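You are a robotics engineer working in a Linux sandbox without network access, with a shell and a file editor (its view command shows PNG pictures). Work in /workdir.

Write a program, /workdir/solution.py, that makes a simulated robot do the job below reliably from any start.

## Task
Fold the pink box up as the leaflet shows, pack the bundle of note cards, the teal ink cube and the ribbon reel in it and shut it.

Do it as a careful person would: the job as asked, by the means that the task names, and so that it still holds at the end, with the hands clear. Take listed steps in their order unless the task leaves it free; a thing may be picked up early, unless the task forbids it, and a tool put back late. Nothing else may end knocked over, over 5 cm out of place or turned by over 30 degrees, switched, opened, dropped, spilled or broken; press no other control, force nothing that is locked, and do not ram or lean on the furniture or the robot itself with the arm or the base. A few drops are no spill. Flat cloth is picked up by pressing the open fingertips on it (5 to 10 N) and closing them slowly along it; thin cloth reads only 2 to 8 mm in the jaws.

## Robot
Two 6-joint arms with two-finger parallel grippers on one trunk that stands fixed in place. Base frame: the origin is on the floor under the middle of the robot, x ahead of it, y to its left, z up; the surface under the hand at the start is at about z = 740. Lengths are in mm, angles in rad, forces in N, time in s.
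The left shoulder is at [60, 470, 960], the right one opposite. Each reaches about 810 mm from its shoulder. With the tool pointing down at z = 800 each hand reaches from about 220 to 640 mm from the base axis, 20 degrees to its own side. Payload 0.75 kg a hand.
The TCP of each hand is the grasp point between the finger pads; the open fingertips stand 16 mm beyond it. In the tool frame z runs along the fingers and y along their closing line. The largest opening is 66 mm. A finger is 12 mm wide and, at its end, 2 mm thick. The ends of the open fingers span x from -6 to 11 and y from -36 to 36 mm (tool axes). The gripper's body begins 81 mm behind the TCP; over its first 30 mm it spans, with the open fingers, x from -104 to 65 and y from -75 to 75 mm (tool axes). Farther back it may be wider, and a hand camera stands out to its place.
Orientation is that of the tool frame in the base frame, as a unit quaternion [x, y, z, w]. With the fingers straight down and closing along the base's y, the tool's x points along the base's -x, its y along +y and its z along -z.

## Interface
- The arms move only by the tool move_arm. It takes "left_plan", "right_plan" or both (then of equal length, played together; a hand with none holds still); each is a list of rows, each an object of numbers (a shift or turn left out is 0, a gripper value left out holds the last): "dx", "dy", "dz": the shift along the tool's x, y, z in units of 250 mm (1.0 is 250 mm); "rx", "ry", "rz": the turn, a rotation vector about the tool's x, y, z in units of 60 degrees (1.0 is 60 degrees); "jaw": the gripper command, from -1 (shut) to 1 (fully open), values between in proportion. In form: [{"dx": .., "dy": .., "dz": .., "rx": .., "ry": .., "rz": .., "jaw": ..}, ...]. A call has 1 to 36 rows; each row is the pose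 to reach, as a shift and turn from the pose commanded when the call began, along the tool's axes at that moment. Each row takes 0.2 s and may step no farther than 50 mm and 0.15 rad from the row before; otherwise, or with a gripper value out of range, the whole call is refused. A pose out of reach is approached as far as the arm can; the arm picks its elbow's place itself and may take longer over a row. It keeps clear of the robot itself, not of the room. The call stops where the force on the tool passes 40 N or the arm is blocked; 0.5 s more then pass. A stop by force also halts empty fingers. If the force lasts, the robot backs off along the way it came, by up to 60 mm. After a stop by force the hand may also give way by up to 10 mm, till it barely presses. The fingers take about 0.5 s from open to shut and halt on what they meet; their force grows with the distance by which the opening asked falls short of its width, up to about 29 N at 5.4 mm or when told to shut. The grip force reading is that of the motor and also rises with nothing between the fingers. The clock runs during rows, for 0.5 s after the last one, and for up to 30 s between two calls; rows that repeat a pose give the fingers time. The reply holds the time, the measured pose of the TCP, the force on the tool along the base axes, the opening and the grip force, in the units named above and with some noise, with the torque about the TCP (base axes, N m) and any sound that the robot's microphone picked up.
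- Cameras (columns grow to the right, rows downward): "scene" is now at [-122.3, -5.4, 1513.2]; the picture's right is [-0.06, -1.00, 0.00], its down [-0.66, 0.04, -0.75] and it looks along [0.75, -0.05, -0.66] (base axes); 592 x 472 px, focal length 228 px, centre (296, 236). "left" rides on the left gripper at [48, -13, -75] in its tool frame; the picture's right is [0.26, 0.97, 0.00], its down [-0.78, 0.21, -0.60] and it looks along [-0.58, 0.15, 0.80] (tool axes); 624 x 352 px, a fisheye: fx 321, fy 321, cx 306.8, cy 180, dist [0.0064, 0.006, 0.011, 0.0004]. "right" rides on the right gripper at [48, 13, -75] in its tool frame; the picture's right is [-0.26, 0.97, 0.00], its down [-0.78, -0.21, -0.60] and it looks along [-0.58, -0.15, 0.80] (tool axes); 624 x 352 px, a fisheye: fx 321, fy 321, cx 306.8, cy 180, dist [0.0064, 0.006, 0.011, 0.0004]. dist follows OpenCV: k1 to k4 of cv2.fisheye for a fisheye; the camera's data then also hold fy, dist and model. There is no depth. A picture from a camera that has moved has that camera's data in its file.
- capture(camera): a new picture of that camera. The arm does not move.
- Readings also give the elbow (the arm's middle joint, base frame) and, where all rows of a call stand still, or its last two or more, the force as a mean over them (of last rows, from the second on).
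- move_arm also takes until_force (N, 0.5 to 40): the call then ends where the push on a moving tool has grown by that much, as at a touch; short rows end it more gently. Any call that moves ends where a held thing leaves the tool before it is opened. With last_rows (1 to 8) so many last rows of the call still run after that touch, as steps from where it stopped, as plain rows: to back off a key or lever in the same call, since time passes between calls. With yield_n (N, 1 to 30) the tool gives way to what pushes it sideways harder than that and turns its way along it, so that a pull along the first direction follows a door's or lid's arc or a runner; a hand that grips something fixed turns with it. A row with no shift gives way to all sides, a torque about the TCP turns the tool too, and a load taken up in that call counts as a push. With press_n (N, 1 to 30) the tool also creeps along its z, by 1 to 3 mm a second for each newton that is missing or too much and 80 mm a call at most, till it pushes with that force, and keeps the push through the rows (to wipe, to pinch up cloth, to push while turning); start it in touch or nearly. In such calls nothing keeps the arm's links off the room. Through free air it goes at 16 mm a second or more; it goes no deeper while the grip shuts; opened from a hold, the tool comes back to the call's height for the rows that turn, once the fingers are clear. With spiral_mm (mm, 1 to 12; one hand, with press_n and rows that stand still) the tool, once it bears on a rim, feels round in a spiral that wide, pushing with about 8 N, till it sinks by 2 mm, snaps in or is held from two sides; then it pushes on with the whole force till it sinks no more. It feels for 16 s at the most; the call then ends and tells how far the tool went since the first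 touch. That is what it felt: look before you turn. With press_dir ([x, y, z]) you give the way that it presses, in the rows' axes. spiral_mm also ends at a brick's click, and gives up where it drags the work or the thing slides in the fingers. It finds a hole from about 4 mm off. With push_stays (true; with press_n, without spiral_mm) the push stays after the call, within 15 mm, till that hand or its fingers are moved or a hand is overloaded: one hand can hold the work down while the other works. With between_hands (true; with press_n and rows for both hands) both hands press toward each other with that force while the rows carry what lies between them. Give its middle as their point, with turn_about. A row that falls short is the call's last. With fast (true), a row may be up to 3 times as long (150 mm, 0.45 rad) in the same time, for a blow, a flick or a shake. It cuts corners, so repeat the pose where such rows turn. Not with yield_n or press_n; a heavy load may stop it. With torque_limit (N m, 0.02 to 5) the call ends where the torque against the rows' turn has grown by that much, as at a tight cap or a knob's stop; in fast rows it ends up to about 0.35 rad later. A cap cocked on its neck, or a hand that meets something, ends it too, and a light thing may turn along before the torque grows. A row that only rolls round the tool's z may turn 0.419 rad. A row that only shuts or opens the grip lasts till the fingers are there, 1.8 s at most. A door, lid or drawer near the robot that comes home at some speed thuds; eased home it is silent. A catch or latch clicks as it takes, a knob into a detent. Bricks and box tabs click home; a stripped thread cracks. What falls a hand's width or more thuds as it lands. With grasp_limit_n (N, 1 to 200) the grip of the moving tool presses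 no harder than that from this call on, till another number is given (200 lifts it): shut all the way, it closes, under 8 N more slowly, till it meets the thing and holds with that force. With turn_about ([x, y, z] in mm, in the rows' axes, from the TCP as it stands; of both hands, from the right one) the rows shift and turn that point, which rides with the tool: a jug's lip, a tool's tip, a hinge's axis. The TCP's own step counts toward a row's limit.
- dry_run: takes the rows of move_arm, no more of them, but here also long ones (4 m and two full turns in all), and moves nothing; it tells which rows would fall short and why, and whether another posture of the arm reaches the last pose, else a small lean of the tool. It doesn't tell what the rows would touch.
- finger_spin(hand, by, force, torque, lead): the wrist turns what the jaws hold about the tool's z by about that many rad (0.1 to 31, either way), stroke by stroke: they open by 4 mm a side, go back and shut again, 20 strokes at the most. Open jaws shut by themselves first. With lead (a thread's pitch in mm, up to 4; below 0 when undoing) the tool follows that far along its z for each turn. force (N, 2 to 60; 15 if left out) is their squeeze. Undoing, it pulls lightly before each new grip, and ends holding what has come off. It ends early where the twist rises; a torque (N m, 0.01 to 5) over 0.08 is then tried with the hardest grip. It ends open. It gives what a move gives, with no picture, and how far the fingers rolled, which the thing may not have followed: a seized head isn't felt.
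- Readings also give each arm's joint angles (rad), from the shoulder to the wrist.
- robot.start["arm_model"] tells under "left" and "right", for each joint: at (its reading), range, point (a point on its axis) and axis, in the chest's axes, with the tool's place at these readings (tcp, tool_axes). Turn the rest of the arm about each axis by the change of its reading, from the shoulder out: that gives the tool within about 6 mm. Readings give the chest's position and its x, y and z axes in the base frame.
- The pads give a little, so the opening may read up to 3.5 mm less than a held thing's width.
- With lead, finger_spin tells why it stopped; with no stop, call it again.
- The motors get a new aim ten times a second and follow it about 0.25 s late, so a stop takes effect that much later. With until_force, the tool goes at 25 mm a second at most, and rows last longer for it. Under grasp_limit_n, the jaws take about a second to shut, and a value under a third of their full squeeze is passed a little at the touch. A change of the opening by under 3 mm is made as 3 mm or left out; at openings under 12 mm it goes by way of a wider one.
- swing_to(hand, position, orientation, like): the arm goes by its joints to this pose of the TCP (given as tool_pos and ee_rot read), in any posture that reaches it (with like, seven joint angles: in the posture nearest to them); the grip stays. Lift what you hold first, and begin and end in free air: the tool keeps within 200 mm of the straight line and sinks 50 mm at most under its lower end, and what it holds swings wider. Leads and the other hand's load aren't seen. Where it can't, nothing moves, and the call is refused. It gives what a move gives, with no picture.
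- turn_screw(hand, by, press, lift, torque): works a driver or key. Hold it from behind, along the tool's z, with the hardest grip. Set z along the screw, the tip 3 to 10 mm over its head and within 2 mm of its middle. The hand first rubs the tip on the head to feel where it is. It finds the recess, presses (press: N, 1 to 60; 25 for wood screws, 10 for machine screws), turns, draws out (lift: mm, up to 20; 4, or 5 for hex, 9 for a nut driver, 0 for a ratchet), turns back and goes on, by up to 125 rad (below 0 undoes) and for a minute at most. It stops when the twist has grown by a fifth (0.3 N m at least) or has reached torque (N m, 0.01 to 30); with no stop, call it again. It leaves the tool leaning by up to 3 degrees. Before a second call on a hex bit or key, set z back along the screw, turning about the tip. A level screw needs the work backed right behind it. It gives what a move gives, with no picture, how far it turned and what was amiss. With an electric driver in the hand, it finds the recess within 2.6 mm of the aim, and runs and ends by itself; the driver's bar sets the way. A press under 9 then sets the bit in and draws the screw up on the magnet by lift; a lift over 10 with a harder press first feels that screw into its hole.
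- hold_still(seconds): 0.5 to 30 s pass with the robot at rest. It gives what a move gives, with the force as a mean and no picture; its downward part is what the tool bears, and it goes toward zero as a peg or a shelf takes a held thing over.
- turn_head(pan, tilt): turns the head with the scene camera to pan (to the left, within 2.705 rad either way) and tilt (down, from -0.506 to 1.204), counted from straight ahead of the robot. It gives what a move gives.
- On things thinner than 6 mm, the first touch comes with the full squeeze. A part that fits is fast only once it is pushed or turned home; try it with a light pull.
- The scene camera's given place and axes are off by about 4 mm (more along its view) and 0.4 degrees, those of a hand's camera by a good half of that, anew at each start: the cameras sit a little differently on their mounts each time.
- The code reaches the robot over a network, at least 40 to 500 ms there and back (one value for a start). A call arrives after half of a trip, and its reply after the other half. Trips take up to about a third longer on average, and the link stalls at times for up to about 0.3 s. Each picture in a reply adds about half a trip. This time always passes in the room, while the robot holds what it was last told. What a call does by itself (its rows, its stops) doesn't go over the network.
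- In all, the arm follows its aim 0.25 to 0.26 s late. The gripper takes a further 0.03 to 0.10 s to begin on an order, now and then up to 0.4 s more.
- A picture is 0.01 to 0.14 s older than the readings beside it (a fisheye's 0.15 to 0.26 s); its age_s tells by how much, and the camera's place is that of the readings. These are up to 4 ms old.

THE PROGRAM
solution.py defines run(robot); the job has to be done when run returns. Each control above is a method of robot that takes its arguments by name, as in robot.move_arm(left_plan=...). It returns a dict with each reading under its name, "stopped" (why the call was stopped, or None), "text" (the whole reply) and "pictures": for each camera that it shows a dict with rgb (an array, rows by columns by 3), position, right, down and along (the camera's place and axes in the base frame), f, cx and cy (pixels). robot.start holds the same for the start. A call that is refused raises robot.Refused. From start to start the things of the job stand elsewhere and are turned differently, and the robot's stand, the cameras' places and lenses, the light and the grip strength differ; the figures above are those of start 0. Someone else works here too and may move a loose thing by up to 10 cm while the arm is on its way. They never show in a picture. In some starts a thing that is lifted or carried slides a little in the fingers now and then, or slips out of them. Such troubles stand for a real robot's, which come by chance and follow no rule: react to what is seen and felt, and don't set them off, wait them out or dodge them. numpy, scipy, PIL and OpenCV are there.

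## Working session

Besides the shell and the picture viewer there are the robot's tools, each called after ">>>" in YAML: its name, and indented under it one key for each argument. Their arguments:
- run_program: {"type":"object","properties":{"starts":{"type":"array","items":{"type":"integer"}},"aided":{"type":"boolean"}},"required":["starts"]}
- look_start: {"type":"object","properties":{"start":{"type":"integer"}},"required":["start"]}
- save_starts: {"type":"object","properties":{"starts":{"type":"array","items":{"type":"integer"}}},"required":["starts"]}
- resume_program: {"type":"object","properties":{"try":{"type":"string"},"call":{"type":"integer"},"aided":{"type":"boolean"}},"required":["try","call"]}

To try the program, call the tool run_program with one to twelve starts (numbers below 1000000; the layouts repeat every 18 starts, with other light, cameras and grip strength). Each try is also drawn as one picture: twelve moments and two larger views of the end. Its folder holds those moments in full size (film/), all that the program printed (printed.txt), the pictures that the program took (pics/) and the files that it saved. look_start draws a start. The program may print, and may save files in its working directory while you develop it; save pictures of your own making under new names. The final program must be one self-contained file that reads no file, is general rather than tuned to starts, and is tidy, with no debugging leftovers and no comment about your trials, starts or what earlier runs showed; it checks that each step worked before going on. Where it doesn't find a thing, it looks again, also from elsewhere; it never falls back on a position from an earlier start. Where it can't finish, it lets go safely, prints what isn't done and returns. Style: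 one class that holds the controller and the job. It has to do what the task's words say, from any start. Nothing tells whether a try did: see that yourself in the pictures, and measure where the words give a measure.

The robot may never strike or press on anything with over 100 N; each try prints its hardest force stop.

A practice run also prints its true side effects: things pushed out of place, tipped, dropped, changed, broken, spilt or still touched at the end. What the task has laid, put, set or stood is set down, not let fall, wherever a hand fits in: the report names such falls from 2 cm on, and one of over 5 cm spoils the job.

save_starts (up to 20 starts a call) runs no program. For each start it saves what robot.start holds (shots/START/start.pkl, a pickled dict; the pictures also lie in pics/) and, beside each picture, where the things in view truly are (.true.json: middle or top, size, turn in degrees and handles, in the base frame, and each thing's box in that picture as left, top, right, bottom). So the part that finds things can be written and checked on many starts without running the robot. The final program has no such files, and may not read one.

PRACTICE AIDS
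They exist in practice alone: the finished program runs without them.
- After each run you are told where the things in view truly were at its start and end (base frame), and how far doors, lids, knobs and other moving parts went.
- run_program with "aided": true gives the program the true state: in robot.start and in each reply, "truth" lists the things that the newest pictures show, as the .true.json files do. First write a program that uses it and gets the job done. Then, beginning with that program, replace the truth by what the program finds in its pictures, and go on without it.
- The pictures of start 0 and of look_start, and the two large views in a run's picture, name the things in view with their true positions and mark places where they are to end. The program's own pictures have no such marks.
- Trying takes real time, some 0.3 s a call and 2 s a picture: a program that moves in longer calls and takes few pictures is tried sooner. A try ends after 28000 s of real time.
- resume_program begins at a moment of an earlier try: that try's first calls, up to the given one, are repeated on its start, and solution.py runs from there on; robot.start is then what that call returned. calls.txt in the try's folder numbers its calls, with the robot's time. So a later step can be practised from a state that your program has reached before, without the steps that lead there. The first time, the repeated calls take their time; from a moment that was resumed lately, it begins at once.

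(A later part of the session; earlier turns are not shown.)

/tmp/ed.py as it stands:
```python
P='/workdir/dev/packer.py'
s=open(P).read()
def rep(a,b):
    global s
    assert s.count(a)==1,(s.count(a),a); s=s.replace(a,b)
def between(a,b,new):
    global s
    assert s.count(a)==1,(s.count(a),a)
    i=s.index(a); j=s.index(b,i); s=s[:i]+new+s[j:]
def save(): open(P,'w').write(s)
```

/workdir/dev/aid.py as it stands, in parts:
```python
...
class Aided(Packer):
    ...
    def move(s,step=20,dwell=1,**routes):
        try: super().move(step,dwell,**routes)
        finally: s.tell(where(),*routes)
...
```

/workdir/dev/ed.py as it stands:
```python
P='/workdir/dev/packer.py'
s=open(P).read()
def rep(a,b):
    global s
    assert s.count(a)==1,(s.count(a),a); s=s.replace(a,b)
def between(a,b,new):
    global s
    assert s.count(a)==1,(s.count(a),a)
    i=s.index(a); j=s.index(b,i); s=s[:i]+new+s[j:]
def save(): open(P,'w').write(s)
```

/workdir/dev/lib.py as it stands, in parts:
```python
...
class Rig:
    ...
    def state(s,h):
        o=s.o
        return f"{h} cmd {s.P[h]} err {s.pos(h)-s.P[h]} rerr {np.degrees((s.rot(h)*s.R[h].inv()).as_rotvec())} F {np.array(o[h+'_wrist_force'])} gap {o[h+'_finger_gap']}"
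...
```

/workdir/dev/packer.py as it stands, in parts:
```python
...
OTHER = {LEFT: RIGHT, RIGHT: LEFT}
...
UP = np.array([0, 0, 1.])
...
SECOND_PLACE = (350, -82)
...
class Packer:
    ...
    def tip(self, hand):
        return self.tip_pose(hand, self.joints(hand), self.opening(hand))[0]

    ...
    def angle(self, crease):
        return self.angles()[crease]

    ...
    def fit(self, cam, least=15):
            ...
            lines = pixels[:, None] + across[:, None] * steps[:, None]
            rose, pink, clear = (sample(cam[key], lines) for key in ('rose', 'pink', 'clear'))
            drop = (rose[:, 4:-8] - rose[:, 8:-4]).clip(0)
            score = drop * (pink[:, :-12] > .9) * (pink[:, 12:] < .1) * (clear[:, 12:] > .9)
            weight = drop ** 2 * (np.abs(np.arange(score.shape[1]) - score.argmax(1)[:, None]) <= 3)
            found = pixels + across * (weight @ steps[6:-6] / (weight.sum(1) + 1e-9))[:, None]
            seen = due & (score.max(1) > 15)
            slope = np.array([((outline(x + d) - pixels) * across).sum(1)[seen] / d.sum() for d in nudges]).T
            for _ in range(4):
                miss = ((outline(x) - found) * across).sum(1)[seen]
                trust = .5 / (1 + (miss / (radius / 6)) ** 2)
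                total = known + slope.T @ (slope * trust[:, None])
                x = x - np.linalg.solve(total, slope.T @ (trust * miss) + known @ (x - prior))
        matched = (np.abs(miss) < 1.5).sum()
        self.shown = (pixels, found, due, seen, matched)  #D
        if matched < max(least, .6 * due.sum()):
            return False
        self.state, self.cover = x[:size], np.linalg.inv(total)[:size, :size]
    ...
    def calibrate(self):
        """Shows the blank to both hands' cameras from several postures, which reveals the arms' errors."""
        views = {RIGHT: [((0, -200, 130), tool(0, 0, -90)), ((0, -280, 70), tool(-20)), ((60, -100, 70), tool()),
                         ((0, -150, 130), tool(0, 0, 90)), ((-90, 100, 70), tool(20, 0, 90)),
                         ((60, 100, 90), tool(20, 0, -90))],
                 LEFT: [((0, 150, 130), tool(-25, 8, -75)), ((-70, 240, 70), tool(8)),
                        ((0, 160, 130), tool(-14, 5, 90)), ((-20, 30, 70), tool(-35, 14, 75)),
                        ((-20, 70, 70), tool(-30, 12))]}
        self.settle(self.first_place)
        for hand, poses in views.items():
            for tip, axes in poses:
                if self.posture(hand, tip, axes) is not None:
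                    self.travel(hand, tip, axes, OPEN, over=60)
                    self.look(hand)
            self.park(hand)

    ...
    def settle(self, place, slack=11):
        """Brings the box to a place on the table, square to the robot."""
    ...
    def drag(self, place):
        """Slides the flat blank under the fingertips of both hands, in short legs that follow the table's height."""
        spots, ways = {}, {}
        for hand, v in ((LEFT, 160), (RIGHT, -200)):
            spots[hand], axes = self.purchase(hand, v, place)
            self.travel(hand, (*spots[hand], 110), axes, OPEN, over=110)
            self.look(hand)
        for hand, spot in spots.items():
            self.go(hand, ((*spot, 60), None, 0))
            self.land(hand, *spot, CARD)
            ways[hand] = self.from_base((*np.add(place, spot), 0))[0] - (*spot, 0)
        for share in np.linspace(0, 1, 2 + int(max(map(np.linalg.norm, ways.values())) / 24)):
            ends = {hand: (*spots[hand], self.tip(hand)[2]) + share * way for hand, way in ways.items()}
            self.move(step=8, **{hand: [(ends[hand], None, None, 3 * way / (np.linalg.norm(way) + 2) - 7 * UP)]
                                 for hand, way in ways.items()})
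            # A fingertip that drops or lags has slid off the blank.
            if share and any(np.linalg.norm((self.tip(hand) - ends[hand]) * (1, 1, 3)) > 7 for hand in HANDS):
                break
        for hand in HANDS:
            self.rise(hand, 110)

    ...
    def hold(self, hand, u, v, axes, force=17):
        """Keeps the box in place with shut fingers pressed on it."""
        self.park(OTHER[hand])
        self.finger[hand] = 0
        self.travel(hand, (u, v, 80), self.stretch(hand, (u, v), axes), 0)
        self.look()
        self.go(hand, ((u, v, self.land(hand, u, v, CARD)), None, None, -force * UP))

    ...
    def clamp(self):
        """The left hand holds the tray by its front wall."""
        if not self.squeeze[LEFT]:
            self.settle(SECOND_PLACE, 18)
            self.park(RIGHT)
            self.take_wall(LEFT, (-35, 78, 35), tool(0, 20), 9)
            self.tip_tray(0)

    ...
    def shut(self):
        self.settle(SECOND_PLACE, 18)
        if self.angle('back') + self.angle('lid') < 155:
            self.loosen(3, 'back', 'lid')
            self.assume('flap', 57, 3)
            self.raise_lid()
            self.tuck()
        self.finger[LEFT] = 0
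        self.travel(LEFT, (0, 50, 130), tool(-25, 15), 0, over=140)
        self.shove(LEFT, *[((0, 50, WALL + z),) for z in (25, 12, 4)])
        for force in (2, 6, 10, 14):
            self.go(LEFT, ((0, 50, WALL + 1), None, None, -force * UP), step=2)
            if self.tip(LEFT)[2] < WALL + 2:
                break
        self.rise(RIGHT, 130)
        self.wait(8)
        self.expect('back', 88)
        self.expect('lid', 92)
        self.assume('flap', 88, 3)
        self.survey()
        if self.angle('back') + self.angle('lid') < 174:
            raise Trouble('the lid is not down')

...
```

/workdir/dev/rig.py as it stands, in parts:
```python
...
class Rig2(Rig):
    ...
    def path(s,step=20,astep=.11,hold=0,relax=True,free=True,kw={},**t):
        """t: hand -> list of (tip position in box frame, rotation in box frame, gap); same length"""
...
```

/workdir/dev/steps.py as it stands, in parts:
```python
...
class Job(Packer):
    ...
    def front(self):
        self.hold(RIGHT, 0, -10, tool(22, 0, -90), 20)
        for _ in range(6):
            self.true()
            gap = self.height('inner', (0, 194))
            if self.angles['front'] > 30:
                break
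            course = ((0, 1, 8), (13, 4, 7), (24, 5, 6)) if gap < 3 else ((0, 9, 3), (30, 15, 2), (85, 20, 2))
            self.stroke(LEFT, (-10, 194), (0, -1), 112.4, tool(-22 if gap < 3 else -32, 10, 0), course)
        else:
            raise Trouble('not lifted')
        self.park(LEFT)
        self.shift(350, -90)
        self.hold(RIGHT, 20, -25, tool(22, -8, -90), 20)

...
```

```bash
cd /workdir/dev; cat > /tmp/e.py <<'E'
from ed import *
rep('''        for _ in range(4):
            if np.linalg.norm(self.state[:2] - place) < slack''','''        for _ in range(6):
            if np.linalg.norm(self.state[:2] - place) < slack''')
rep('''3 * way / (np.linalg.norm(way) + 2) - 7 * UP)]''','''4 * way / (np.linalg.norm(way) + 2) - 10 * UP)]''')
rep('''        self.settle(self.first_place)
        self.hold(OTHER[hand], *spot)
''','''        # At the near side the hand needs room between the card and the robot's stand.
        self.settle(np.add(self.first_place, (4 if su < 0 else 0, 0)))
        self.hold(OTHER[hand], *spot)
''')
rep('''        self.settle(SECOND_PLACE, 18)
        if self.angle('back') + self.angle('lid') < 155:
''','''        if self.angle('back') + self.angle('lid') < 155:
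            self.settle(SECOND_PLACE, 18)
''')
save()
E
PYTHONPATH=. python3 /tmp/e.py; awk 'length>120' packer.py; cd ..; cat > solution.py <<'E'
import sys; sys.path.insert(0,'/workdir/dev')
from aid import *
def run(robot):
    Aided(robot,stop=4).run()
E
```

```text
(no output)
```

>>> run_program:
  starts: [141,150,132,133,135,138]
  aided: true

```text
start 141: the program ran to its end; ended at 534 s after 250 calls; force stops 0; side effects: order box is still touched; picture: runs/095_start141/film.png
truly, at the start (base frame, mm): pink box middle [379.0, -216.0, 741.0], turned 151.0 degrees; bundle of note cards middle [515.0, 97.0, 757.0], turned -95.0 degrees; pink box inside top [378.0, -218.0, 743.0], turned 151.0 degrees; teal ink cube middle [424.0, 105.0, 757.0], turned -95.0 degrees; ribbon reel middle [348.0, 111.0, 757.0], turned -95.0 degrees; pink box left side middle [483.0, -273.0, 741.0], turned to -0.0 degrees (shut 90.0, open 0.0); pink box back wall middle [327.0, -311.0, 741.0], turned to -0.0 degrees (shut 90.0, open 0.0); pink box front wall middle [432.0, -121.0, 741.0], turned to -0.0 degrees (shut 90.0, open 0.0); pink box left back ear middle [431.0, -367.0, 741.0], turned to 0.0 degrees (shut 90.0, open 0.0); pink box left front ear middle [535.0, -179.0, 741.0], turned to -0.0 degrees (shut 90.0, open 0.0); pink box wall top middle [446.0, -95.0, 741.0], turned to -0.0 degrees (shut 90.0, open 0.0); pink box right side middle [276.0, -159.0, 741.0], turned to 0.0 degrees (shut 90.0, open 0.0); pink box inner wall middle [460.0, -69.0, 741.0], turned to -0.0 degrees (shut 90.0, open 0.0); pink box right front ear middle [328.0, -65.0, 741.0], turned to -0.0 degrees (shut 90.0, open 0.0); pink box right back ear middle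 [224.0, -253.0, 741.0], turned to 0.0 degrees (shut 90.0, open 0.0); pink box lid middle [277.0, -401.0, 741.0], turned to -0.0 degrees (shut 90.0, open 0.0)
truly, at the end (base frame, mm): pink box middle [415.0, -186.0, 741.0], turned 177.0 degrees; pink box inside top [415.0, -188.0, 743.0], turned 177.0 degrees; teal ink cube middle [424.0, 105.0, 757.0], turned -95.0 degrees; ribbon reel middle [348.0, 111.0, 757.0], turned -95.0 degrees; pink box left side middle [509.0, -191.0, 768.0], turned to 84.0 degrees (shut 90.0, open 0.0); pink box right front ear middle [322.0, -74.0, 768.0], turned to -10.8 degrees (shut 90.0, open 0.0); pink box front wall middle [421.0, -78.0, 742.0], turned to 0.0 degrees (shut 90.0, open 0.0); pink box right side middle [322.0, -181.0, 768.0], turned to 86.3 degrees (shut 90.0, open 0.0); pink box left front ear middle [516.0, -84.0, 768.0], turned to -3.1 degrees (shut 90.0, open 0.0); pink box wall top middle [422.0, -48.0, 742.0], turned to -0.1 degrees (shut 90.0, open 0.0); pink box back wall middle [410.0, -294.0, 741.0], turned to 0.0 degrees (shut 90.0, open 0.0); pink box left back ear middle [505.0, -299.0, 768.0], turned to -3.1 degrees (shut 90.0, open 0.0); pink box inner wall middle [424.0, -19.0, 742.0], turned to 0.1 degrees (shut 90.0, open 0.0); pink box right back ear middle [311.0, -288.0, 768.0], turned to -10.8 degrees (shut 90.0, open 0.0); pink box lid middle [404.0, -397.0, 742.0], turned to -0.0 degrees (shut 90.0, open 0.0); pink box left lid wing middle [512.0, -406.0, 742.0], turned to 0.1 degrees (shut 90.0, open 0.0)
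truly, parts that move: pink box left side turns from 90 (shut) to 0 (open) degrees: -0 at the start, -0 to 142.5 on the way, 84 at the end; pink box back wall turns from 90 (shut) to 0 (open) degrees: -0 at the start, -0 to -0 on the way, 0 at the end; pink box front wall turns from 90 (shut) to 0 (open) degrees: -0 at the start, -0 to 0.1 on the way, 0 at the end; pink box left back ear turns from 90 (shut) to 0 (open) degrees: 0 at the start, -16.9 to 0 on the way, -3.1 at the end; pink box left front ear turns from 90 (shut) to 0 (open) degrees: -0 at the start, -17 to 0.1 on the way, -3.1 at the end; pink box wall top turns from 90 (shut) to 0 (open) degrees: -0 at the start, -0.2 to -0 on the way, -0.1 at the end; pink box right side turns from 90 (shut) to 0 (open) degrees: 0 at the start, 0 to 145.5 on the way, 86.3 at the end; pink box inner wall turns from 90 (shut) to 0 (open) degrees: -0 at the start, -0 to 0.2 on the way, 0.1 at the end
Not done: turn in an ear, lift the front wall, roll in the inner wall, lift the back wall, fold in a wing, fold in the flap, pack the bundle of note cards, pack the teal ink cube, pack the ribbon reel, shut the lid

start 150: the program ran to its end; ended at 504 s after 227 calls; force stops 1, the hardest at 40 N; side effects: order box is still touched; picture: runs/095_start150/film.png
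truly, at the start (base frame, mm): pink box middle [357.0, -197.0, 741.0], turned -149.0 degrees; bundle of note cards middle [551.0, 75.0, 757.0], turned -119.0 degrees; pink box inside top [357.0, -199.0, 743.0], turned -149.0 degrees; teal ink cube middle [471.0, 120.0, 757.0], turned -119.0 degrees; ribbon reel middle [404.0, 157.0, 757.0], turned -119.0 degrees; order board middle [483.0, 114.0, 744.0], turned -119.0 degrees; pink box back wall middle [413.0, -290.0, 741.0], turned to -0.0 degrees (shut 90.0, open 0.0); pink box right side middle [255.0, -258.0, 741.0], turned to -0.0 degrees (shut 90.0, open 0.0); pink box front wall middle [301.0, -105.0, 741.0], turned to -0.0 degrees (shut 90.0, open 0.0); pink box left side middle [458.0, -136.0, 741.0], turned to 0.0 degrees (shut 90.0, open 0.0); pink box right back ear middle [311.0, -350.0, 741.0], turned to 0.0 degrees (shut 90.0, open 0.0); pink box wall top middle [285.0, -79.0, 741.0], turned to -0.0 degrees (shut 90.0, open 0.0); pink box left back ear middle [513.0, -228.0, 741.0], turned to 0.0 degrees (shut 90.0, open 0.0); folded yellow t-shirt middle [381.0, 411.0, 792.0], turned -90.0 degrees; pink box right front ear middle [200.0, -166.0, 741.0], turned to -0.0 degrees (shut 90.0, open 0.0); pink box left front ear middle [402.0, -44.0, 741.0], turned to -0.0 degrees (shut 90.0, open 0.0)
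truly, at the end (base frame, mm): pink box middle [412.0, -190.0, 741.0], turned 177.0 degrees; pink box inside top [412.0, -192.0, 743.0], turned 177.0 degrees; teal ink cube middle [471.0, 120.0, 757.0], turned -119.0 degrees; ribbon reel middle [404.0, 157.0, 757.0], turned -119.0 degrees; pink box left side middle [506.0, -194.0, 768.0], turned to 84.6 degrees (shut 90.0, open 0.0); pink box right front ear middle [318.0, -78.0, 768.0], turned to -9.1 degrees (shut 90.0, open 0.0); pink box front wall middle [416.0, -82.0, 742.0], turned to 0.0 degrees (shut 90.0, open 0.0); pink box right side middle [318.0, -186.0, 768.0], turned to 85.7 degrees (shut 90.0, open 0.0); pink box left front ear middle [513.0, -87.0, 768.0], turned to -5.8 degrees (shut 90.0, open 0.0); pink box wall top middle [418.0, -52.0, 742.0], turned to -0.1 degrees (shut 90.0, open 0.0); pink box back wall middle [407.0, -298.0, 741.0], turned to 0.0 degrees (shut 90.0, open 0.0); pink box left back ear middle [504.0, -301.0, 768.0], turned to -5.8 degrees (shut 90.0, open 0.0); pink box inner wall middle [419.0, -22.0, 742.0], turned to 0.1 degrees (shut 90.0, open 0.0); pink box right back ear middle [309.0, -293.0, 768.0], turned to -9.0 degrees (shut 90.0, open 0.0); pink box lid middle [402.0, -401.0, 742.0], turned to -0.0 degrees (shut 90.0, open 0.0); pink box left lid wing middle [509.0, -409.0, 742.0], turned to 0.1 degrees (shut 90.0, open 0.0)
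truly, parts that move: pink box back wall turns from 90 (shut) to 0 (open) degrees: -0 at the start, -0 to -0 on the way, 0 at the end; pink box right side turns from 90 (shut) to 0 (open) degrees: -0 at the start, -0 to 144.5 on the way, 85.7 at the end; pink box front wall turns from 90 (shut) to 0 (open) degrees: -0 at the start, -0.1 to 0.1 on the way, 0 at the end; pink box left side turns from 90 (shut) to 0 (open) degrees: 0 at the start, 0 to 143.4 on the way, 84.6 at the end; pink box right back ear turns from 90 (shut) to 0 (open) degrees: 0 at the start, -22.8 to 0.1 on the way, -9 at the end; pink box wall top turns from 90 (shut) to 0 (open) degrees: -0 at the start, -0.2 to -0 on the way, -0.1 at the end; pink box left back ear turns from 90 (shut) to 0 (open) degrees: 0 at the start, -19.5 to 0 on the way, -5.8 at the end; pink box right front ear turns from 90 (shut) to 0 (open) degrees: -0 at the start, -22.9 to 0.1 on the way, -9.1 at the end
measure the arms: stopped in row 4 (left hand): the force on the tool passed its limit at 40 N (the readings are from after the stop); the commanded pose is now the measured one
Not done: turn in an ear, lift the front wall, roll in the inner wall, lift the back wall, fold in a wing, fold in the flap, pack the bundle of note cards, pack the teal ink cube, pack the ribbon reel, shut the lid

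start 132: the program ran to its end; ended at 588 s after 263 calls; force stops 0; side effects: order box is still touched; picture: runs/095_start132/film.png
truly, at the start (base frame, mm): pink box middle [356.0, -197.0, 741.0], turned -149.0 degrees; bundle of note cards middle [551.0, 75.0, 757.0], turned -119.0 degrees; pink box inside top [357.0, -199.0, 743.0], turned -149.0 degrees; teal ink cube middle [471.0, 120.0, 757.0], turned -119.0 degrees; ribbon reel middle [404.0, 157.0, 757.0], turned -119.0 degrees; pink box back wall middle [413.0, -290.0, 741.0], turned to -0.0 degrees (shut 90.0, open 0.0); pink box lid middle [466.0, -378.0, 741.0], turned to 0.0 degrees (shut 90.0, open 0.0); pink box left back ear middle [513.0, -228.0, 741.0], turned to 0.0 degrees (shut 90.0, open 0.0); pink box left lid wing middle [559.0, -325.0, 741.0], turned to 0.0 degrees (shut 90.0, open 0.0); pink box right back ear middle [311.0, -350.0, 741.0], turned to 0.0 degrees (shut 90.0, open 0.0); pink box right lid wing middle [376.0, -437.0, 741.0], turned to 0.0 degrees (shut 90.0, open 0.0); pink box lid flap middle [517.0, -462.0, 741.0], turned to 0.0 degrees (shut 90.0, open 0.0); pink box left side middle [458.0, -136.0, 741.0], turned to 0.0 degrees (shut 90.0, open 0.0); order board middle [483.0, 113.0, 744.0], turned -119.0 degrees; pink box leaflet middle [723.0, -384.0, 873.0], turned -76.0 degrees; pink box right side middle [255.0, -259.0, 741.0], turned to -0.0 degrees (shut 90.0, open 0.0)
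truly, at the end (base frame, mm): pink box middle [412.0, -191.0, 741.0], turned 180.0 degrees; pink box inside top [412.0, -193.0, 743.0], turned 180.0 degrees; teal ink cube middle [471.0, 120.0, 757.0], turned -119.0 degrees; ribbon reel middle [404.0, 157.0, 757.0], turned -119.0 degrees; pink box left side middle [506.0, -192.0, 768.0], turned to 84.6 degrees (shut 90.0, open 0.0); pink box right front ear middle [314.0, -84.0, 768.0], turned to -11.7 degrees (shut 90.0, open 0.0); pink box front wall middle [413.0, -83.0, 742.0], turned to 0.0 degrees (shut 90.0, open 0.0); pink box left front ear middle [510.0, -84.0, 768.0], turned to -6.1 degrees (shut 90.0, open 0.0); pink box right side middle [319.0, -190.0, 768.0], turned to 86.7 degrees (shut 90.0, open 0.0); pink box wall top middle [413.0, -53.0, 742.0], turned to -0.1 degrees (shut 90.0, open 0.0); pink box back wall middle [412.0, -299.0, 741.0], turned to 0.0 degrees (shut 90.0, open 0.0); pink box left back ear middle [509.0, -299.0, 768.0], turned to -6.1 degrees (shut 90.0, open 0.0); pink box inner wall middle [413.0, -23.0, 742.0], turned to 0.1 degrees (shut 90.0, open 0.0); pink box right back ear middle [313.0, -297.0, 768.0], turned to -11.7 degrees (shut 90.0, open 0.0); pink box lid middle [411.0, -402.0, 742.0], turned to -0.0 degrees (shut 90.0, open 0.0); pink box left lid wing middle [518.0, -406.0, 742.0], turned to 0.1 degrees (shut 90.0, open 0.0)
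truly, parts that move: pink box back wall turns from 90 (shut) to 0 (open) degrees: -0 at the start, -0 to -0 on the way, 0 at the end; pink box lid turns from 90 (shut) to 0 (open) degrees: 0 at the start, 0 to 0 on the way, -0 at the end; pink box left back ear turns from 90 (shut) to 0 (open) degrees: 0 at the start, -19.3 to 0 on the way, -6.1 at the end; pink box left lid wing turns from 90 (shut) to 0 (open) degrees: 0 at the start, 0 to 0.2 on the way, 0.1 at the end; pink box right back ear turns from 90 (shut) to 0 (open) degrees: 0 at the start, -27.5 to 0.1 on the way, -11.7 at the end; pink box right lid wing turns from 90 (shut) to 0 (open) degrees: 0 at the start, 0 to 0.1 on the way, 0.1 at the end; pink box lid flap turns from 90 (shut) to 0 (open) degrees: 0 at the start, 0 to 0.2 on the way, 0.1 at the end; pink box left side turns from 90 (shut) to 0 (open) degrees: 0 at the start, 0 to 143.3 on the way, 84.6 at the end
Not done: turn in an ear, lift the front wall, roll in the inner wall, lift the back wall, fold in a wing, fold in the flap, pack the bundle of note cards, pack the teal ink cube, pack the ribbon reel, shut the lid

start 133: the program ran to its end; ended at 365 s after 183 calls; force stops 0; side effects: order box is still touched; picture: runs/095_start133/film.png
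truly, at the start (base frame, mm): pink box middle [353.0, -170.0, 741.0], turned -180.0 degrees; bundle of note cards middle [556.0, 158.0, 757.0], turned -77.0 degrees; pink box inside top [353.0, -171.0, 743.0], turned -180.0 degrees; teal ink cube middle [467.0, 137.0, 757.0], turned -77.0 degrees; ribbon reel middle [393.0, 119.0, 757.0], turned -77.0 degrees; folded yellow t-shirt middle [381.0, 361.0, 792.0], turned -90.0 degrees; order board middle [481.0, 140.0, 744.0], turned -77.0 degrees; folded yellow t-shirt middle [387.0, 355.0, 771.0], turned -89.0 degrees; folded yellow t-shirt middle [390.0, 359.0, 750.0], turned -91.0 degrees; pink box inner wall middle [352.0, -2.0, 741.0], turned to -0.0 degrees (shut 90.0, open 0.0); pink box wall top middle [352.0, -31.0, 741.0], turned to -0.0 degrees (shut 90.0, open 0.0); pink box right front ear middle [234.0, -63.0, 741.0], turned to -0.0 degrees (shut 90.0, open 0.0); pink box right side middle [235.0, -170.0, 741.0], turned to 0.0 degrees (shut 90.0, open 0.0); pink box front wall middle [352.0, -61.0, 741.0], turned to -0.0 degrees (shut 90.0, open 0.0); pink box left front ear middle [470.0, -62.0, 741.0], turned to -0.0 degrees (shut 90.0, open 0.0); pink box right back ear middle [235.0, -278.0, 741.0], turned to 0.0 degrees (shut 90.0, open 0.0)
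truly, at the end (base frame, mm): pink box middle [412.0, -195.0, 741.0], turned 177.0 degrees; bundle of note cards middle [556.0, 158.0, 757.0], turned -77.0 degrees; pink box inside top [412.0, -197.0, 743.0], turned 177.0 degrees; teal ink cube middle [467.0, 137.0, 757.0], turned -77.0 degrees; ribbon reel middle [393.0, 119.0, 757.0], turned -77.0 degrees; pink box left side middle [506.0, -200.0, 768.0], turned to 84.7 degrees (shut 90.0, open 0.0); pink box right front ear middle [319.0, -84.0, 768.0], turned to -11.6 degrees (shut 90.0, open 0.0); pink box front wall middle [418.0, -87.0, 742.0], turned to 0.1 degrees (shut 90.0, open 0.0); pink box right side middle [319.0, -191.0, 768.0], turned to 86.5 degrees (shut 90.0, open 0.0); pink box left front ear middle [515.0, -93.0, 768.0], turned to -7.3 degrees (shut 90.0, open 0.0); pink box wall top middle [419.0, -57.0, 742.0], turned to -0.1 degrees (shut 90.0, open 0.0); pink box back wall middle [407.0, -303.0, 741.0], turned to 0.0 degrees (shut 90.0, open 0.0); pink box left back ear middle [505.0, -307.0, 768.0], turned to -7.3 degrees (shut 90.0, open 0.0); pink box inner wall middle [420.0, -28.0, 742.0], turned to 0.1 degrees (shut 90.0, open 0.0); pink box right back ear middle [309.0, -297.0, 768.0], turned to -11.6 degrees (shut 90.0, open 0.0); pink box lid middle [402.0, -406.0, 742.0], turned to -0.0 degrees (shut 90.0, open 0.0)
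truly, parts that move: pink box inner wall turns from 90 (shut) to 0 (open) degrees: -0 at the start, -0 to 0.2 on the way, 0.1 at the end; pink box wall top turns from 90 (shut) to 0 (open) degrees: -0 at the start, -0.1 to -0 on the way, -0.1 at the end; pink box right front ear turns from 90 (shut) to 0 (open) degrees: -0 at the start, -27.7 to 0.1 on the way, -11.6 at the end; pink box right side turns from 90 (shut) to 0 (open) degrees: 0 at the start, 0 to 146.3 on the way, 86.5 at the end; pink box front wall turns from 90 (shut) to 0 (open) degrees: -0 at the start, -0 to 0.2 on the way, 0.1 at the end; pink box left front ear turns from 90 (shut) to 0 (open) degrees: -0 at the start, -20.2 to -0 on the way, -7.3 at the end; pink box right back ear turns from 90 (shut) to 0 (open) degrees: 0 at the start, -27.7 to 0.1 on the way, -11.6 at the end; pink box back wall turns from 90 (shut) to 0 (open) degrees: -0 at the start, -0 to -0 on the way, 0 at the end
Not done: turn in an ear, lift the front wall, roll in the inner wall, lift the back wall, fold in a wing, fold in the flap, pack the bundle of note cards, pack the teal ink cube, pack the ribbon reel, shut the lid

start 135: the program ran to its end; ended at 446 s after 179 calls; force stops 0; side effects: order box is still touched; picture: runs/095_start135/film.png
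truly, at the start (base frame, mm): pink box middle [447.0, -171.0, 741.0], turned -166.0 degrees; bundle of note cards middle [493.0, 171.0, 757.0], turned -89.0 degrees; pink box inside top [447.0, -172.0, 743.0], turned -166.0 degrees; teal ink cube middle [401.0, 170.0, 757.0], turned -89.0 degrees; ribbon reel middle [325.0, 169.0, 757.0], turned -89.0 degrees; pink box right front ear middle [306.0, -96.0, 741.0], turned to -0.0 degrees (shut 90.0, open 0.0); pink box right side middle [332.0, -200.0, 741.0], turned to 0.0 degrees (shut 90.0, open 0.0); pink box front wall middle [420.0, -66.0, 741.0], turned to -0.0 degrees (shut 90.0, open 0.0); pink box wall top middle [412.0, -37.0, 741.0], turned to -0.0 degrees (shut 90.0, open 0.0); pink box inner wall middle [405.0, -8.0, 741.0], turned to -0.0 degrees (shut 90.0, open 0.0); pink box right back ear middle [359.0, -304.0, 741.0], turned to 0.0 degrees (shut 90.0, open 0.0); folded yellow t-shirt middle [431.0, 361.0, 792.0], turned -90.0 degrees; order board middle [415.0, 170.0, 744.0], turned -89.0 degrees; pink box left front ear middle [534.0, -37.0, 741.0], turned to -0.0 degrees (shut 90.0, open 0.0); pink box back wall middle [474.0, -275.0, 741.0], turned to -0.0 degrees (shut 90.0, open 0.0); folded yellow t-shirt middle [437.0, 355.0, 771.0], turned -89.0 degrees
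truly, at the end (base frame, mm): pink box middle [413.0, -188.0, 741.0], turned 179.0 degrees; bundle of note cards middle [493.0, 171.0, 757.0], turned -89.0 degrees; pink box inside top [413.0, -189.0, 743.0], turned 179.0 degrees; teal ink cube middle [401.0, 170.0, 757.0], turned -89.0 degrees; ribbon reel middle [325.0, 169.0, 757.0], turned -89.0 degrees; pink box left side middle [507.0, -190.0, 768.0], turned to 84.7 degrees (shut 90.0, open 0.0); pink box right front ear middle [316.0, -78.0, 768.0], turned to -12.7 degrees (shut 90.0, open 0.0); pink box front wall middle [415.0, -79.0, 742.0], turned to 0.0 degrees (shut 90.0, open 0.0); pink box left front ear middle [512.0, -82.0, 768.0], turned to -5.6 degrees (shut 90.0, open 0.0); pink box right side middle [320.0, -185.0, 768.0], turned to 87.4 degrees (shut 90.0, open 0.0); pink box wall top middle [416.0, -49.0, 742.0], turned to -0.1 degrees (shut 90.0, open 0.0); pink box back wall middle [411.0, -296.0, 741.0], turned to 0.0 degrees (shut 90.0, open 0.0); pink box left back ear middle [507.0, -297.0, 768.0], turned to -5.6 degrees (shut 90.0, open 0.0); pink box inner wall middle [417.0, -20.0, 742.0], turned to 0.1 degrees (shut 90.0, open 0.0); pink box right back ear middle [312.0, -292.0, 768.0], turned to -12.8 degrees (shut 90.0, open 0.0); pink box lid middle [408.0, -399.0, 742.0], turned to -0.0 degrees (shut 90.0, open 0.0)
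truly, parts that move: pink box right front ear turns from 90 (shut) to 0 (open) degrees: -0 at the start, -28.1 to -0 on the way, -12.7 at the end; pink box right side turns from 90 (shut) to 0 (open) degrees: 0 at the start, 0 to 147 on the way, 87.4 at the end; pink box front wall turns from 90 (shut) to 0 (open) degrees: -0 at the start, -0 to 0.1 on the way, 0 at the end; pink box wall top turns from 90 (shut) to 0 (open) degrees: -0 at the start, -0.1 to -0 on the way, -0.1 at the end; pink box inner wall turns from 90 (shut) to 0 (open) degrees: -0 at the start, -0 to 0.1 on the way, 0.1 at the end; pink box right back ear turns from 90 (shut) to 0 (open) degrees: 0 at the start, -28.1 to 0.1 on the way, -12.8 at the end; pink box left front ear turns from 90 (shut) to 0 (open) degrees: -0 at the start, -18.8 to -0 on the way, -5.6 at the end; pink box back wall turns from 90 (shut) to 0 (open) degrees: -0 at the start, -0 to -0 on the way, 0 at the end
Not done: turn in an ear, lift the front wall, roll in the inner wall, lift the back wall, fold in a wing, fold in the flap, pack the bundle of note cards, pack the teal ink cube, pack the ribbon reel, shut the lid

start 138: the program ran to its end; ended at 323 s after 164 calls; force stops 0; side effects: order box is still touched; picture: runs/095_start138/film.png
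truly, at the start (base frame, mm): pink box middle [354.0, 5.0, 741.0], turned -156.0 degrees; bundle of note cards middle [514.0, 237.0, 757.0], turned -111.0 degrees; pink box inside top [355.0, 3.0, 743.0], turned -156.0 degrees; teal ink cube middle [428.0, 270.0, 757.0], turned -111.0 degrees; ribbon reel middle [357.0, 297.0, 757.0], turned -111.0 degrees; order board middle [442.0, 265.0, 744.0], turned -111.0 degrees; pink box right side middle [246.0, -42.0, 741.0], turned to -0.0 degrees (shut 90.0, open 0.0); pink box left front ear middle [419.0, 151.0, 741.0], turned to -0.0 degrees (shut 90.0, open 0.0); pink box inner wall middle [287.0, 158.0, 741.0], turned to -0.0 degrees (shut 90.0, open 0.0); pink box right front ear middle [203.0, 56.0, 741.0], turned to -0.0 degrees (shut 90.0, open 0.0); folded yellow t-shirt middle [381.0, 511.0, 792.0], turned -90.0 degrees; pink box front wall middle [311.0, 104.0, 741.0], turned to -0.0 degrees (shut 90.0, open 0.0); pink box right back ear middle [289.0, -141.0, 741.0], turned to 0.0 degrees (shut 90.0, open 0.0); pink box wall top middle [299.0, 132.0, 741.0], turned to -0.0 degrees (shut 90.0, open 0.0); pink box back wall middle [398.0, -94.0, 741.0], turned to -0.0 degrees (shut 90.0, open 0.0); folded yellow t-shirt middle [387.0, 505.0, 771.0], turned -89.0 degrees
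truly, at the end (base frame, mm): pink box middle [414.0, -186.0, 741.0], turned 180.0 degrees; pink box inside top [414.0, -187.0, 743.0], turned 180.0 degrees; teal ink cube middle [428.0, 270.0, 757.0], turned -111.0 degrees; ribbon reel middle [357.0, 297.0, 757.0], turned -111.0 degrees; pink box left side middle [508.0, -186.0, 768.0], turned to 85.3 degrees (shut 90.0, open 0.0); pink box right front ear middle [315.0, -79.0, 768.0], turned to -12.8 degrees (shut 90.0, open 0.0); pink box front wall middle [414.0, -77.0, 742.0], turned to 0.0 degrees (shut 90.0, open 0.0); pink box right side middle [321.0, -186.0, 768.0], turned to 87.0 degrees (shut 90.0, open 0.0); pink box left front ear middle [512.0, -79.0, 768.0], turned to -8.8 degrees (shut 90.0, open 0.0); pink box wall top middle [414.0, -48.0, 742.0], turned to -0.1 degrees (shut 90.0, open 0.0); pink box back wall middle [414.0, -294.0, 741.0], turned to 0.0 degrees (shut 90.0, open 0.0); pink box left back ear middle [512.0, -293.0, 768.0], turned to -8.8 degrees (shut 90.0, open 0.0); pink box inner wall middle [414.0, -18.0, 742.0], turned to 0.1 degrees (shut 90.0, open 0.0); pink box right back ear middle [315.0, -292.0, 768.0], turned to -12.8 degrees (shut 90.0, open 0.0); pink box lid middle [414.0, -397.0, 742.0], turned to -0.0 degrees (shut 90.0, open 0.0); pink box left lid wing middle [521.0, -401.0, 742.0], turned to 0.1 degrees (shut 90.0, open 0.0)
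truly, parts that move: pink box right side turns from 90 (shut) to 0 (open) degrees: -0 at the start, -0 to 146.9 on the way, 87 at the end; pink box left front ear turns from 90 (shut) to 0 (open) degrees: -0 at the start, -23.6 to -0 on the way, -8.8 at the end; pink box inner wall turns from 90 (shut) to 0 (open) degrees: -0 at the start, -0 to 0.3 on the way, 0.1 at the end; pink box right front ear turns from 90 (shut) to 0 (open) degrees: -0 at the start, -27.9 to 0.1 on the way, -12.8 at the end; pink box front wall turns from 90 (shut) to 0 (open) degrees: -0 at the start, -0 to 0.1 on the way, 0 at the end; pink box right back ear turns from 90 (shut) to 0 (open) degrees: 0 at the start, -27.9 to 0.2 on the way, -12.8 at the end; pink box wall top turns from 90 (shut) to 0 (open) degrees: -0 at the start, -0.2 to -0 on the way, -0.1 at the end; pink box back wall turns from 90 (shut) to 0 (open) degrees: -0 at the start, -0 to 0.1 on the way, 0 at the end
Not done: turn in an ear, lift the front wall, roll in the inner wall, lift the back wall, fold in a wing, fold in the flap, pack the bundle of note cards, pack the teal ink cube, pack the ribbon reel, shut the lid
```

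```bash
cd /workdir; for d in runs/095_start*; do echo "$(basename $d) : $(grep 'drag>rise.*| r ' $d/log.txt | sed -E 's/.*\| ([0-9]+ -?[0-9]+ -?[0-9]+).*/\1/' | tr '\n' ';') from $(grep -m1 'drag' -A3 $d/log.txt | grep -o '| [0-9]* -\?[0-9]* -\?[0-9]* *$' | head -1)"; done; grep "drag:771\|TROUBLE" runs/095_start150/log.txt | cut -c1-150 | sed 's/calibrate>settle>//' | head -24;  grep -h "drag:77\|LAND" runs/085_start114/log.txt | cut -c1-150 | head -6
```

```text
095_start132 : 362 -197 22;378 -192 12;382 -191 10;395 -187 5;404 -188 3;411 -188 0; from | 356 -197 31 
095_start133 : 407 -188 -1;409 -191 -2; from | 353 -170 0 
095_start135 : 421 -184 6;415 -185 3; from | 447 -171 14 
095_start138 : 413 -180 4; from | 354 5 24 
095_start141 : 365 -178 -21;387 -179 -12;402 -180 -6;411 -181 -2;412 -183 -1; from | 379 -216 -29 
095_start150 : 393 -188 5;403 -189 2;410 -189 -1; from | 357 -197 31 
18 drag:771 | l 58 160 6 e 3 -0 -0 F -3 -7 -0 g0.0 | r -2 -198 3 e -2 2 0 F 6 0 1 g0.0 | 357 -199 31 
19 drag:771 | l 77 151 6 e 2 3 0 F -3 18 12 g0.0 | r -11 -197 3 e -2 1 -0 F 14 -5 2 g0.0 | 360 -199 28 
20 drag:771 | l 97 141 6 e 1 4 0 F -4 18 12 g0.0 | r -20 -195 3 e -3 1 -0 F 14 -4 2 g0.0 | 364 -198 25 
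21 drag:771 | l 119 129 6 e 2 3 0 F -5 18 13 g0.0 | r -28 -193 3 e -2 1 -0 F 12 -5 3 g0.0 | 370 -196 21 
22 drag:771 | l 139 116 6 e 0 2 -0 F -6 19 12 g0.0 | r -38 -190 3 e -2 2 0 F 11 -4 2 g0.0 | 375 -194 17 
23 drag:771 | l 151 111 3 e 0 0 0 F 2 -10 -0 g0.0 | r -43 -189 3 e 0 0 0 F -8 2 2 g0.0 | 376 -195 15 
23 TROUBLE stopped in row 4 (left hand): the force on the tool passed its limit at 40 N (the readings are from after the stop); the commanded pose is 
43 drag:771 | l 2 162 5 e 2 2 -0 F -0 -10 0 g0.0 | r -2 -197 3 e -2 3 0 F -1 -1 -2 g0.0 | 375 -195 15 
44 drag:771 | l 18 163 6 e -2 5 0 F -8 15 11 g0.0 | r -5 -197 3 e -0 1 -0 F 13 -2 1 g0.0 | 379 -193 13 
45 drag:771 | l 38 162 6 e -1 4 -0 F -9 15 11 g0.0 | r -10 -196 3 e -1 -0 -0 F 13 -2 1 g0.0 | 384 -192 10 
46 drag:771 | l 57 160 6 e -1 4 0 F -9 14 10 g0.0 | r -13 -194 3 e -0 0 0 F 14 -2 1 g0.0 | 389 -190 8 
47 drag:771 | l 76 159 6 e -2 4 -0 F -10 16 12 g0.0 | r -18 -192 3 e -1 1 -0 F 13 -3 0 g0.0 | 393 -188 6 
65 drag:771 | l 2 163 6 e 2 3 0 F 3 -11 0 g0.0 | r -3 -198 3 e -3 2 0 F 3 2 -3 g0.0 | 394 -189 5 
66 drag:771 | l 12 163 6 e -4 3 -0 F -13 14 12 g0.0 | r -3 -199 3 e -2 0 -0 F 12 0 1 g0.0 | 397 -189 4 
67 drag:771 | l 29 163 5 e -3 3 -0 F -15 15 12 g0.0 | r -4 -199 3 e -0 -1 -0 F 9 -1 -2 g0.0 | 403 -189 3 
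174 side>settle>drag:771 | l 1 159 6 e 1 -1 -0 F 9 -14 0 g0.0 | r 0 -200 3 e 0 0 0 F 1 -1 -5 g0.0 | 399 -194 -2 
175 side>settle>drag:771 | l 8 165 6 e -4 -0 -0 F -14 11 12 g0.0 | r 21 -193 3 e -2 1 -0 F -13 -5 12 g0.0 | 409 -189 -1 
13 LAND 2.2
16 LAND -0.4
17 calibrate>settle>drag:772 | l 175 90 3 e -8 3 -2 F -8 22 11 g0.0 | r -50 -190 3 e -1 3 -0 F 12 -2 -2 g0.0 | 387 -201 12 
31 LAND 0.2
34 LAND 0.0
35 calibrate>settle>drag:772 | l 55 165 6 e -6 0 0 F -11 13 11 g0.0 | r -12 -187 3 e 0 1 0 F 12 -1 -1 g0.0 | 406 -193 4 
```

```bash
cd /workdir/dev; cat > /tmp/e.py <<'E'
from ed import *
rep('''        for share in np.linspace(0, 1, 2 + int(max(map(np.linalg.norm, ways.values())) / 24)):
            ends = {hand: (*spots[hand], self.tip(hand)[2]) + share * way for hand, way in ways.items()}
            self.move(step=8, **{hand: [(ends[hand], None, None, 4 * way / (np.linalg.norm(way) + 2) - 10 * UP)]
                                 for hand, way in ways.items()})
''','''        lengths = {hand: np.linalg.norm(way) + 2 for hand, way in ways.items()}
        longest = max(lengths.values())
        pushes = {hand: 4 * ways[hand] / longest - (4 + 6 * lengths[hand] / longest) * UP for hand in HANDS}
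        # The fingertips slip by up to half of the way, so they go no farther than the card under them allows.
        part = min(1, *(2 * (85 - abs(spots[hand][0])) / lengths[hand] for hand in HANDS))
        for share in np.linspace(0, part, 2 + int(part * longest / 24)):
            ends = {hand: (*spots[hand], self.tip(hand)[2]) + share * way for hand, way in ways.items()}
            self.move(step=8, **{hand: [(ends[hand], None, None, pushes[hand])] for hand in HANDS})
''')
save()
E
PYTHONPATH=. python3 /tmp/e.py; awk 'length>120' packer.py; cd ..; cat > solution.py <<'E'
import sys; sys.path.insert(0,'/workdir/dev')
from aid import *
def run(robot):
    Aided(robot,stop=2).run()
E
```

```text
(no output)
```

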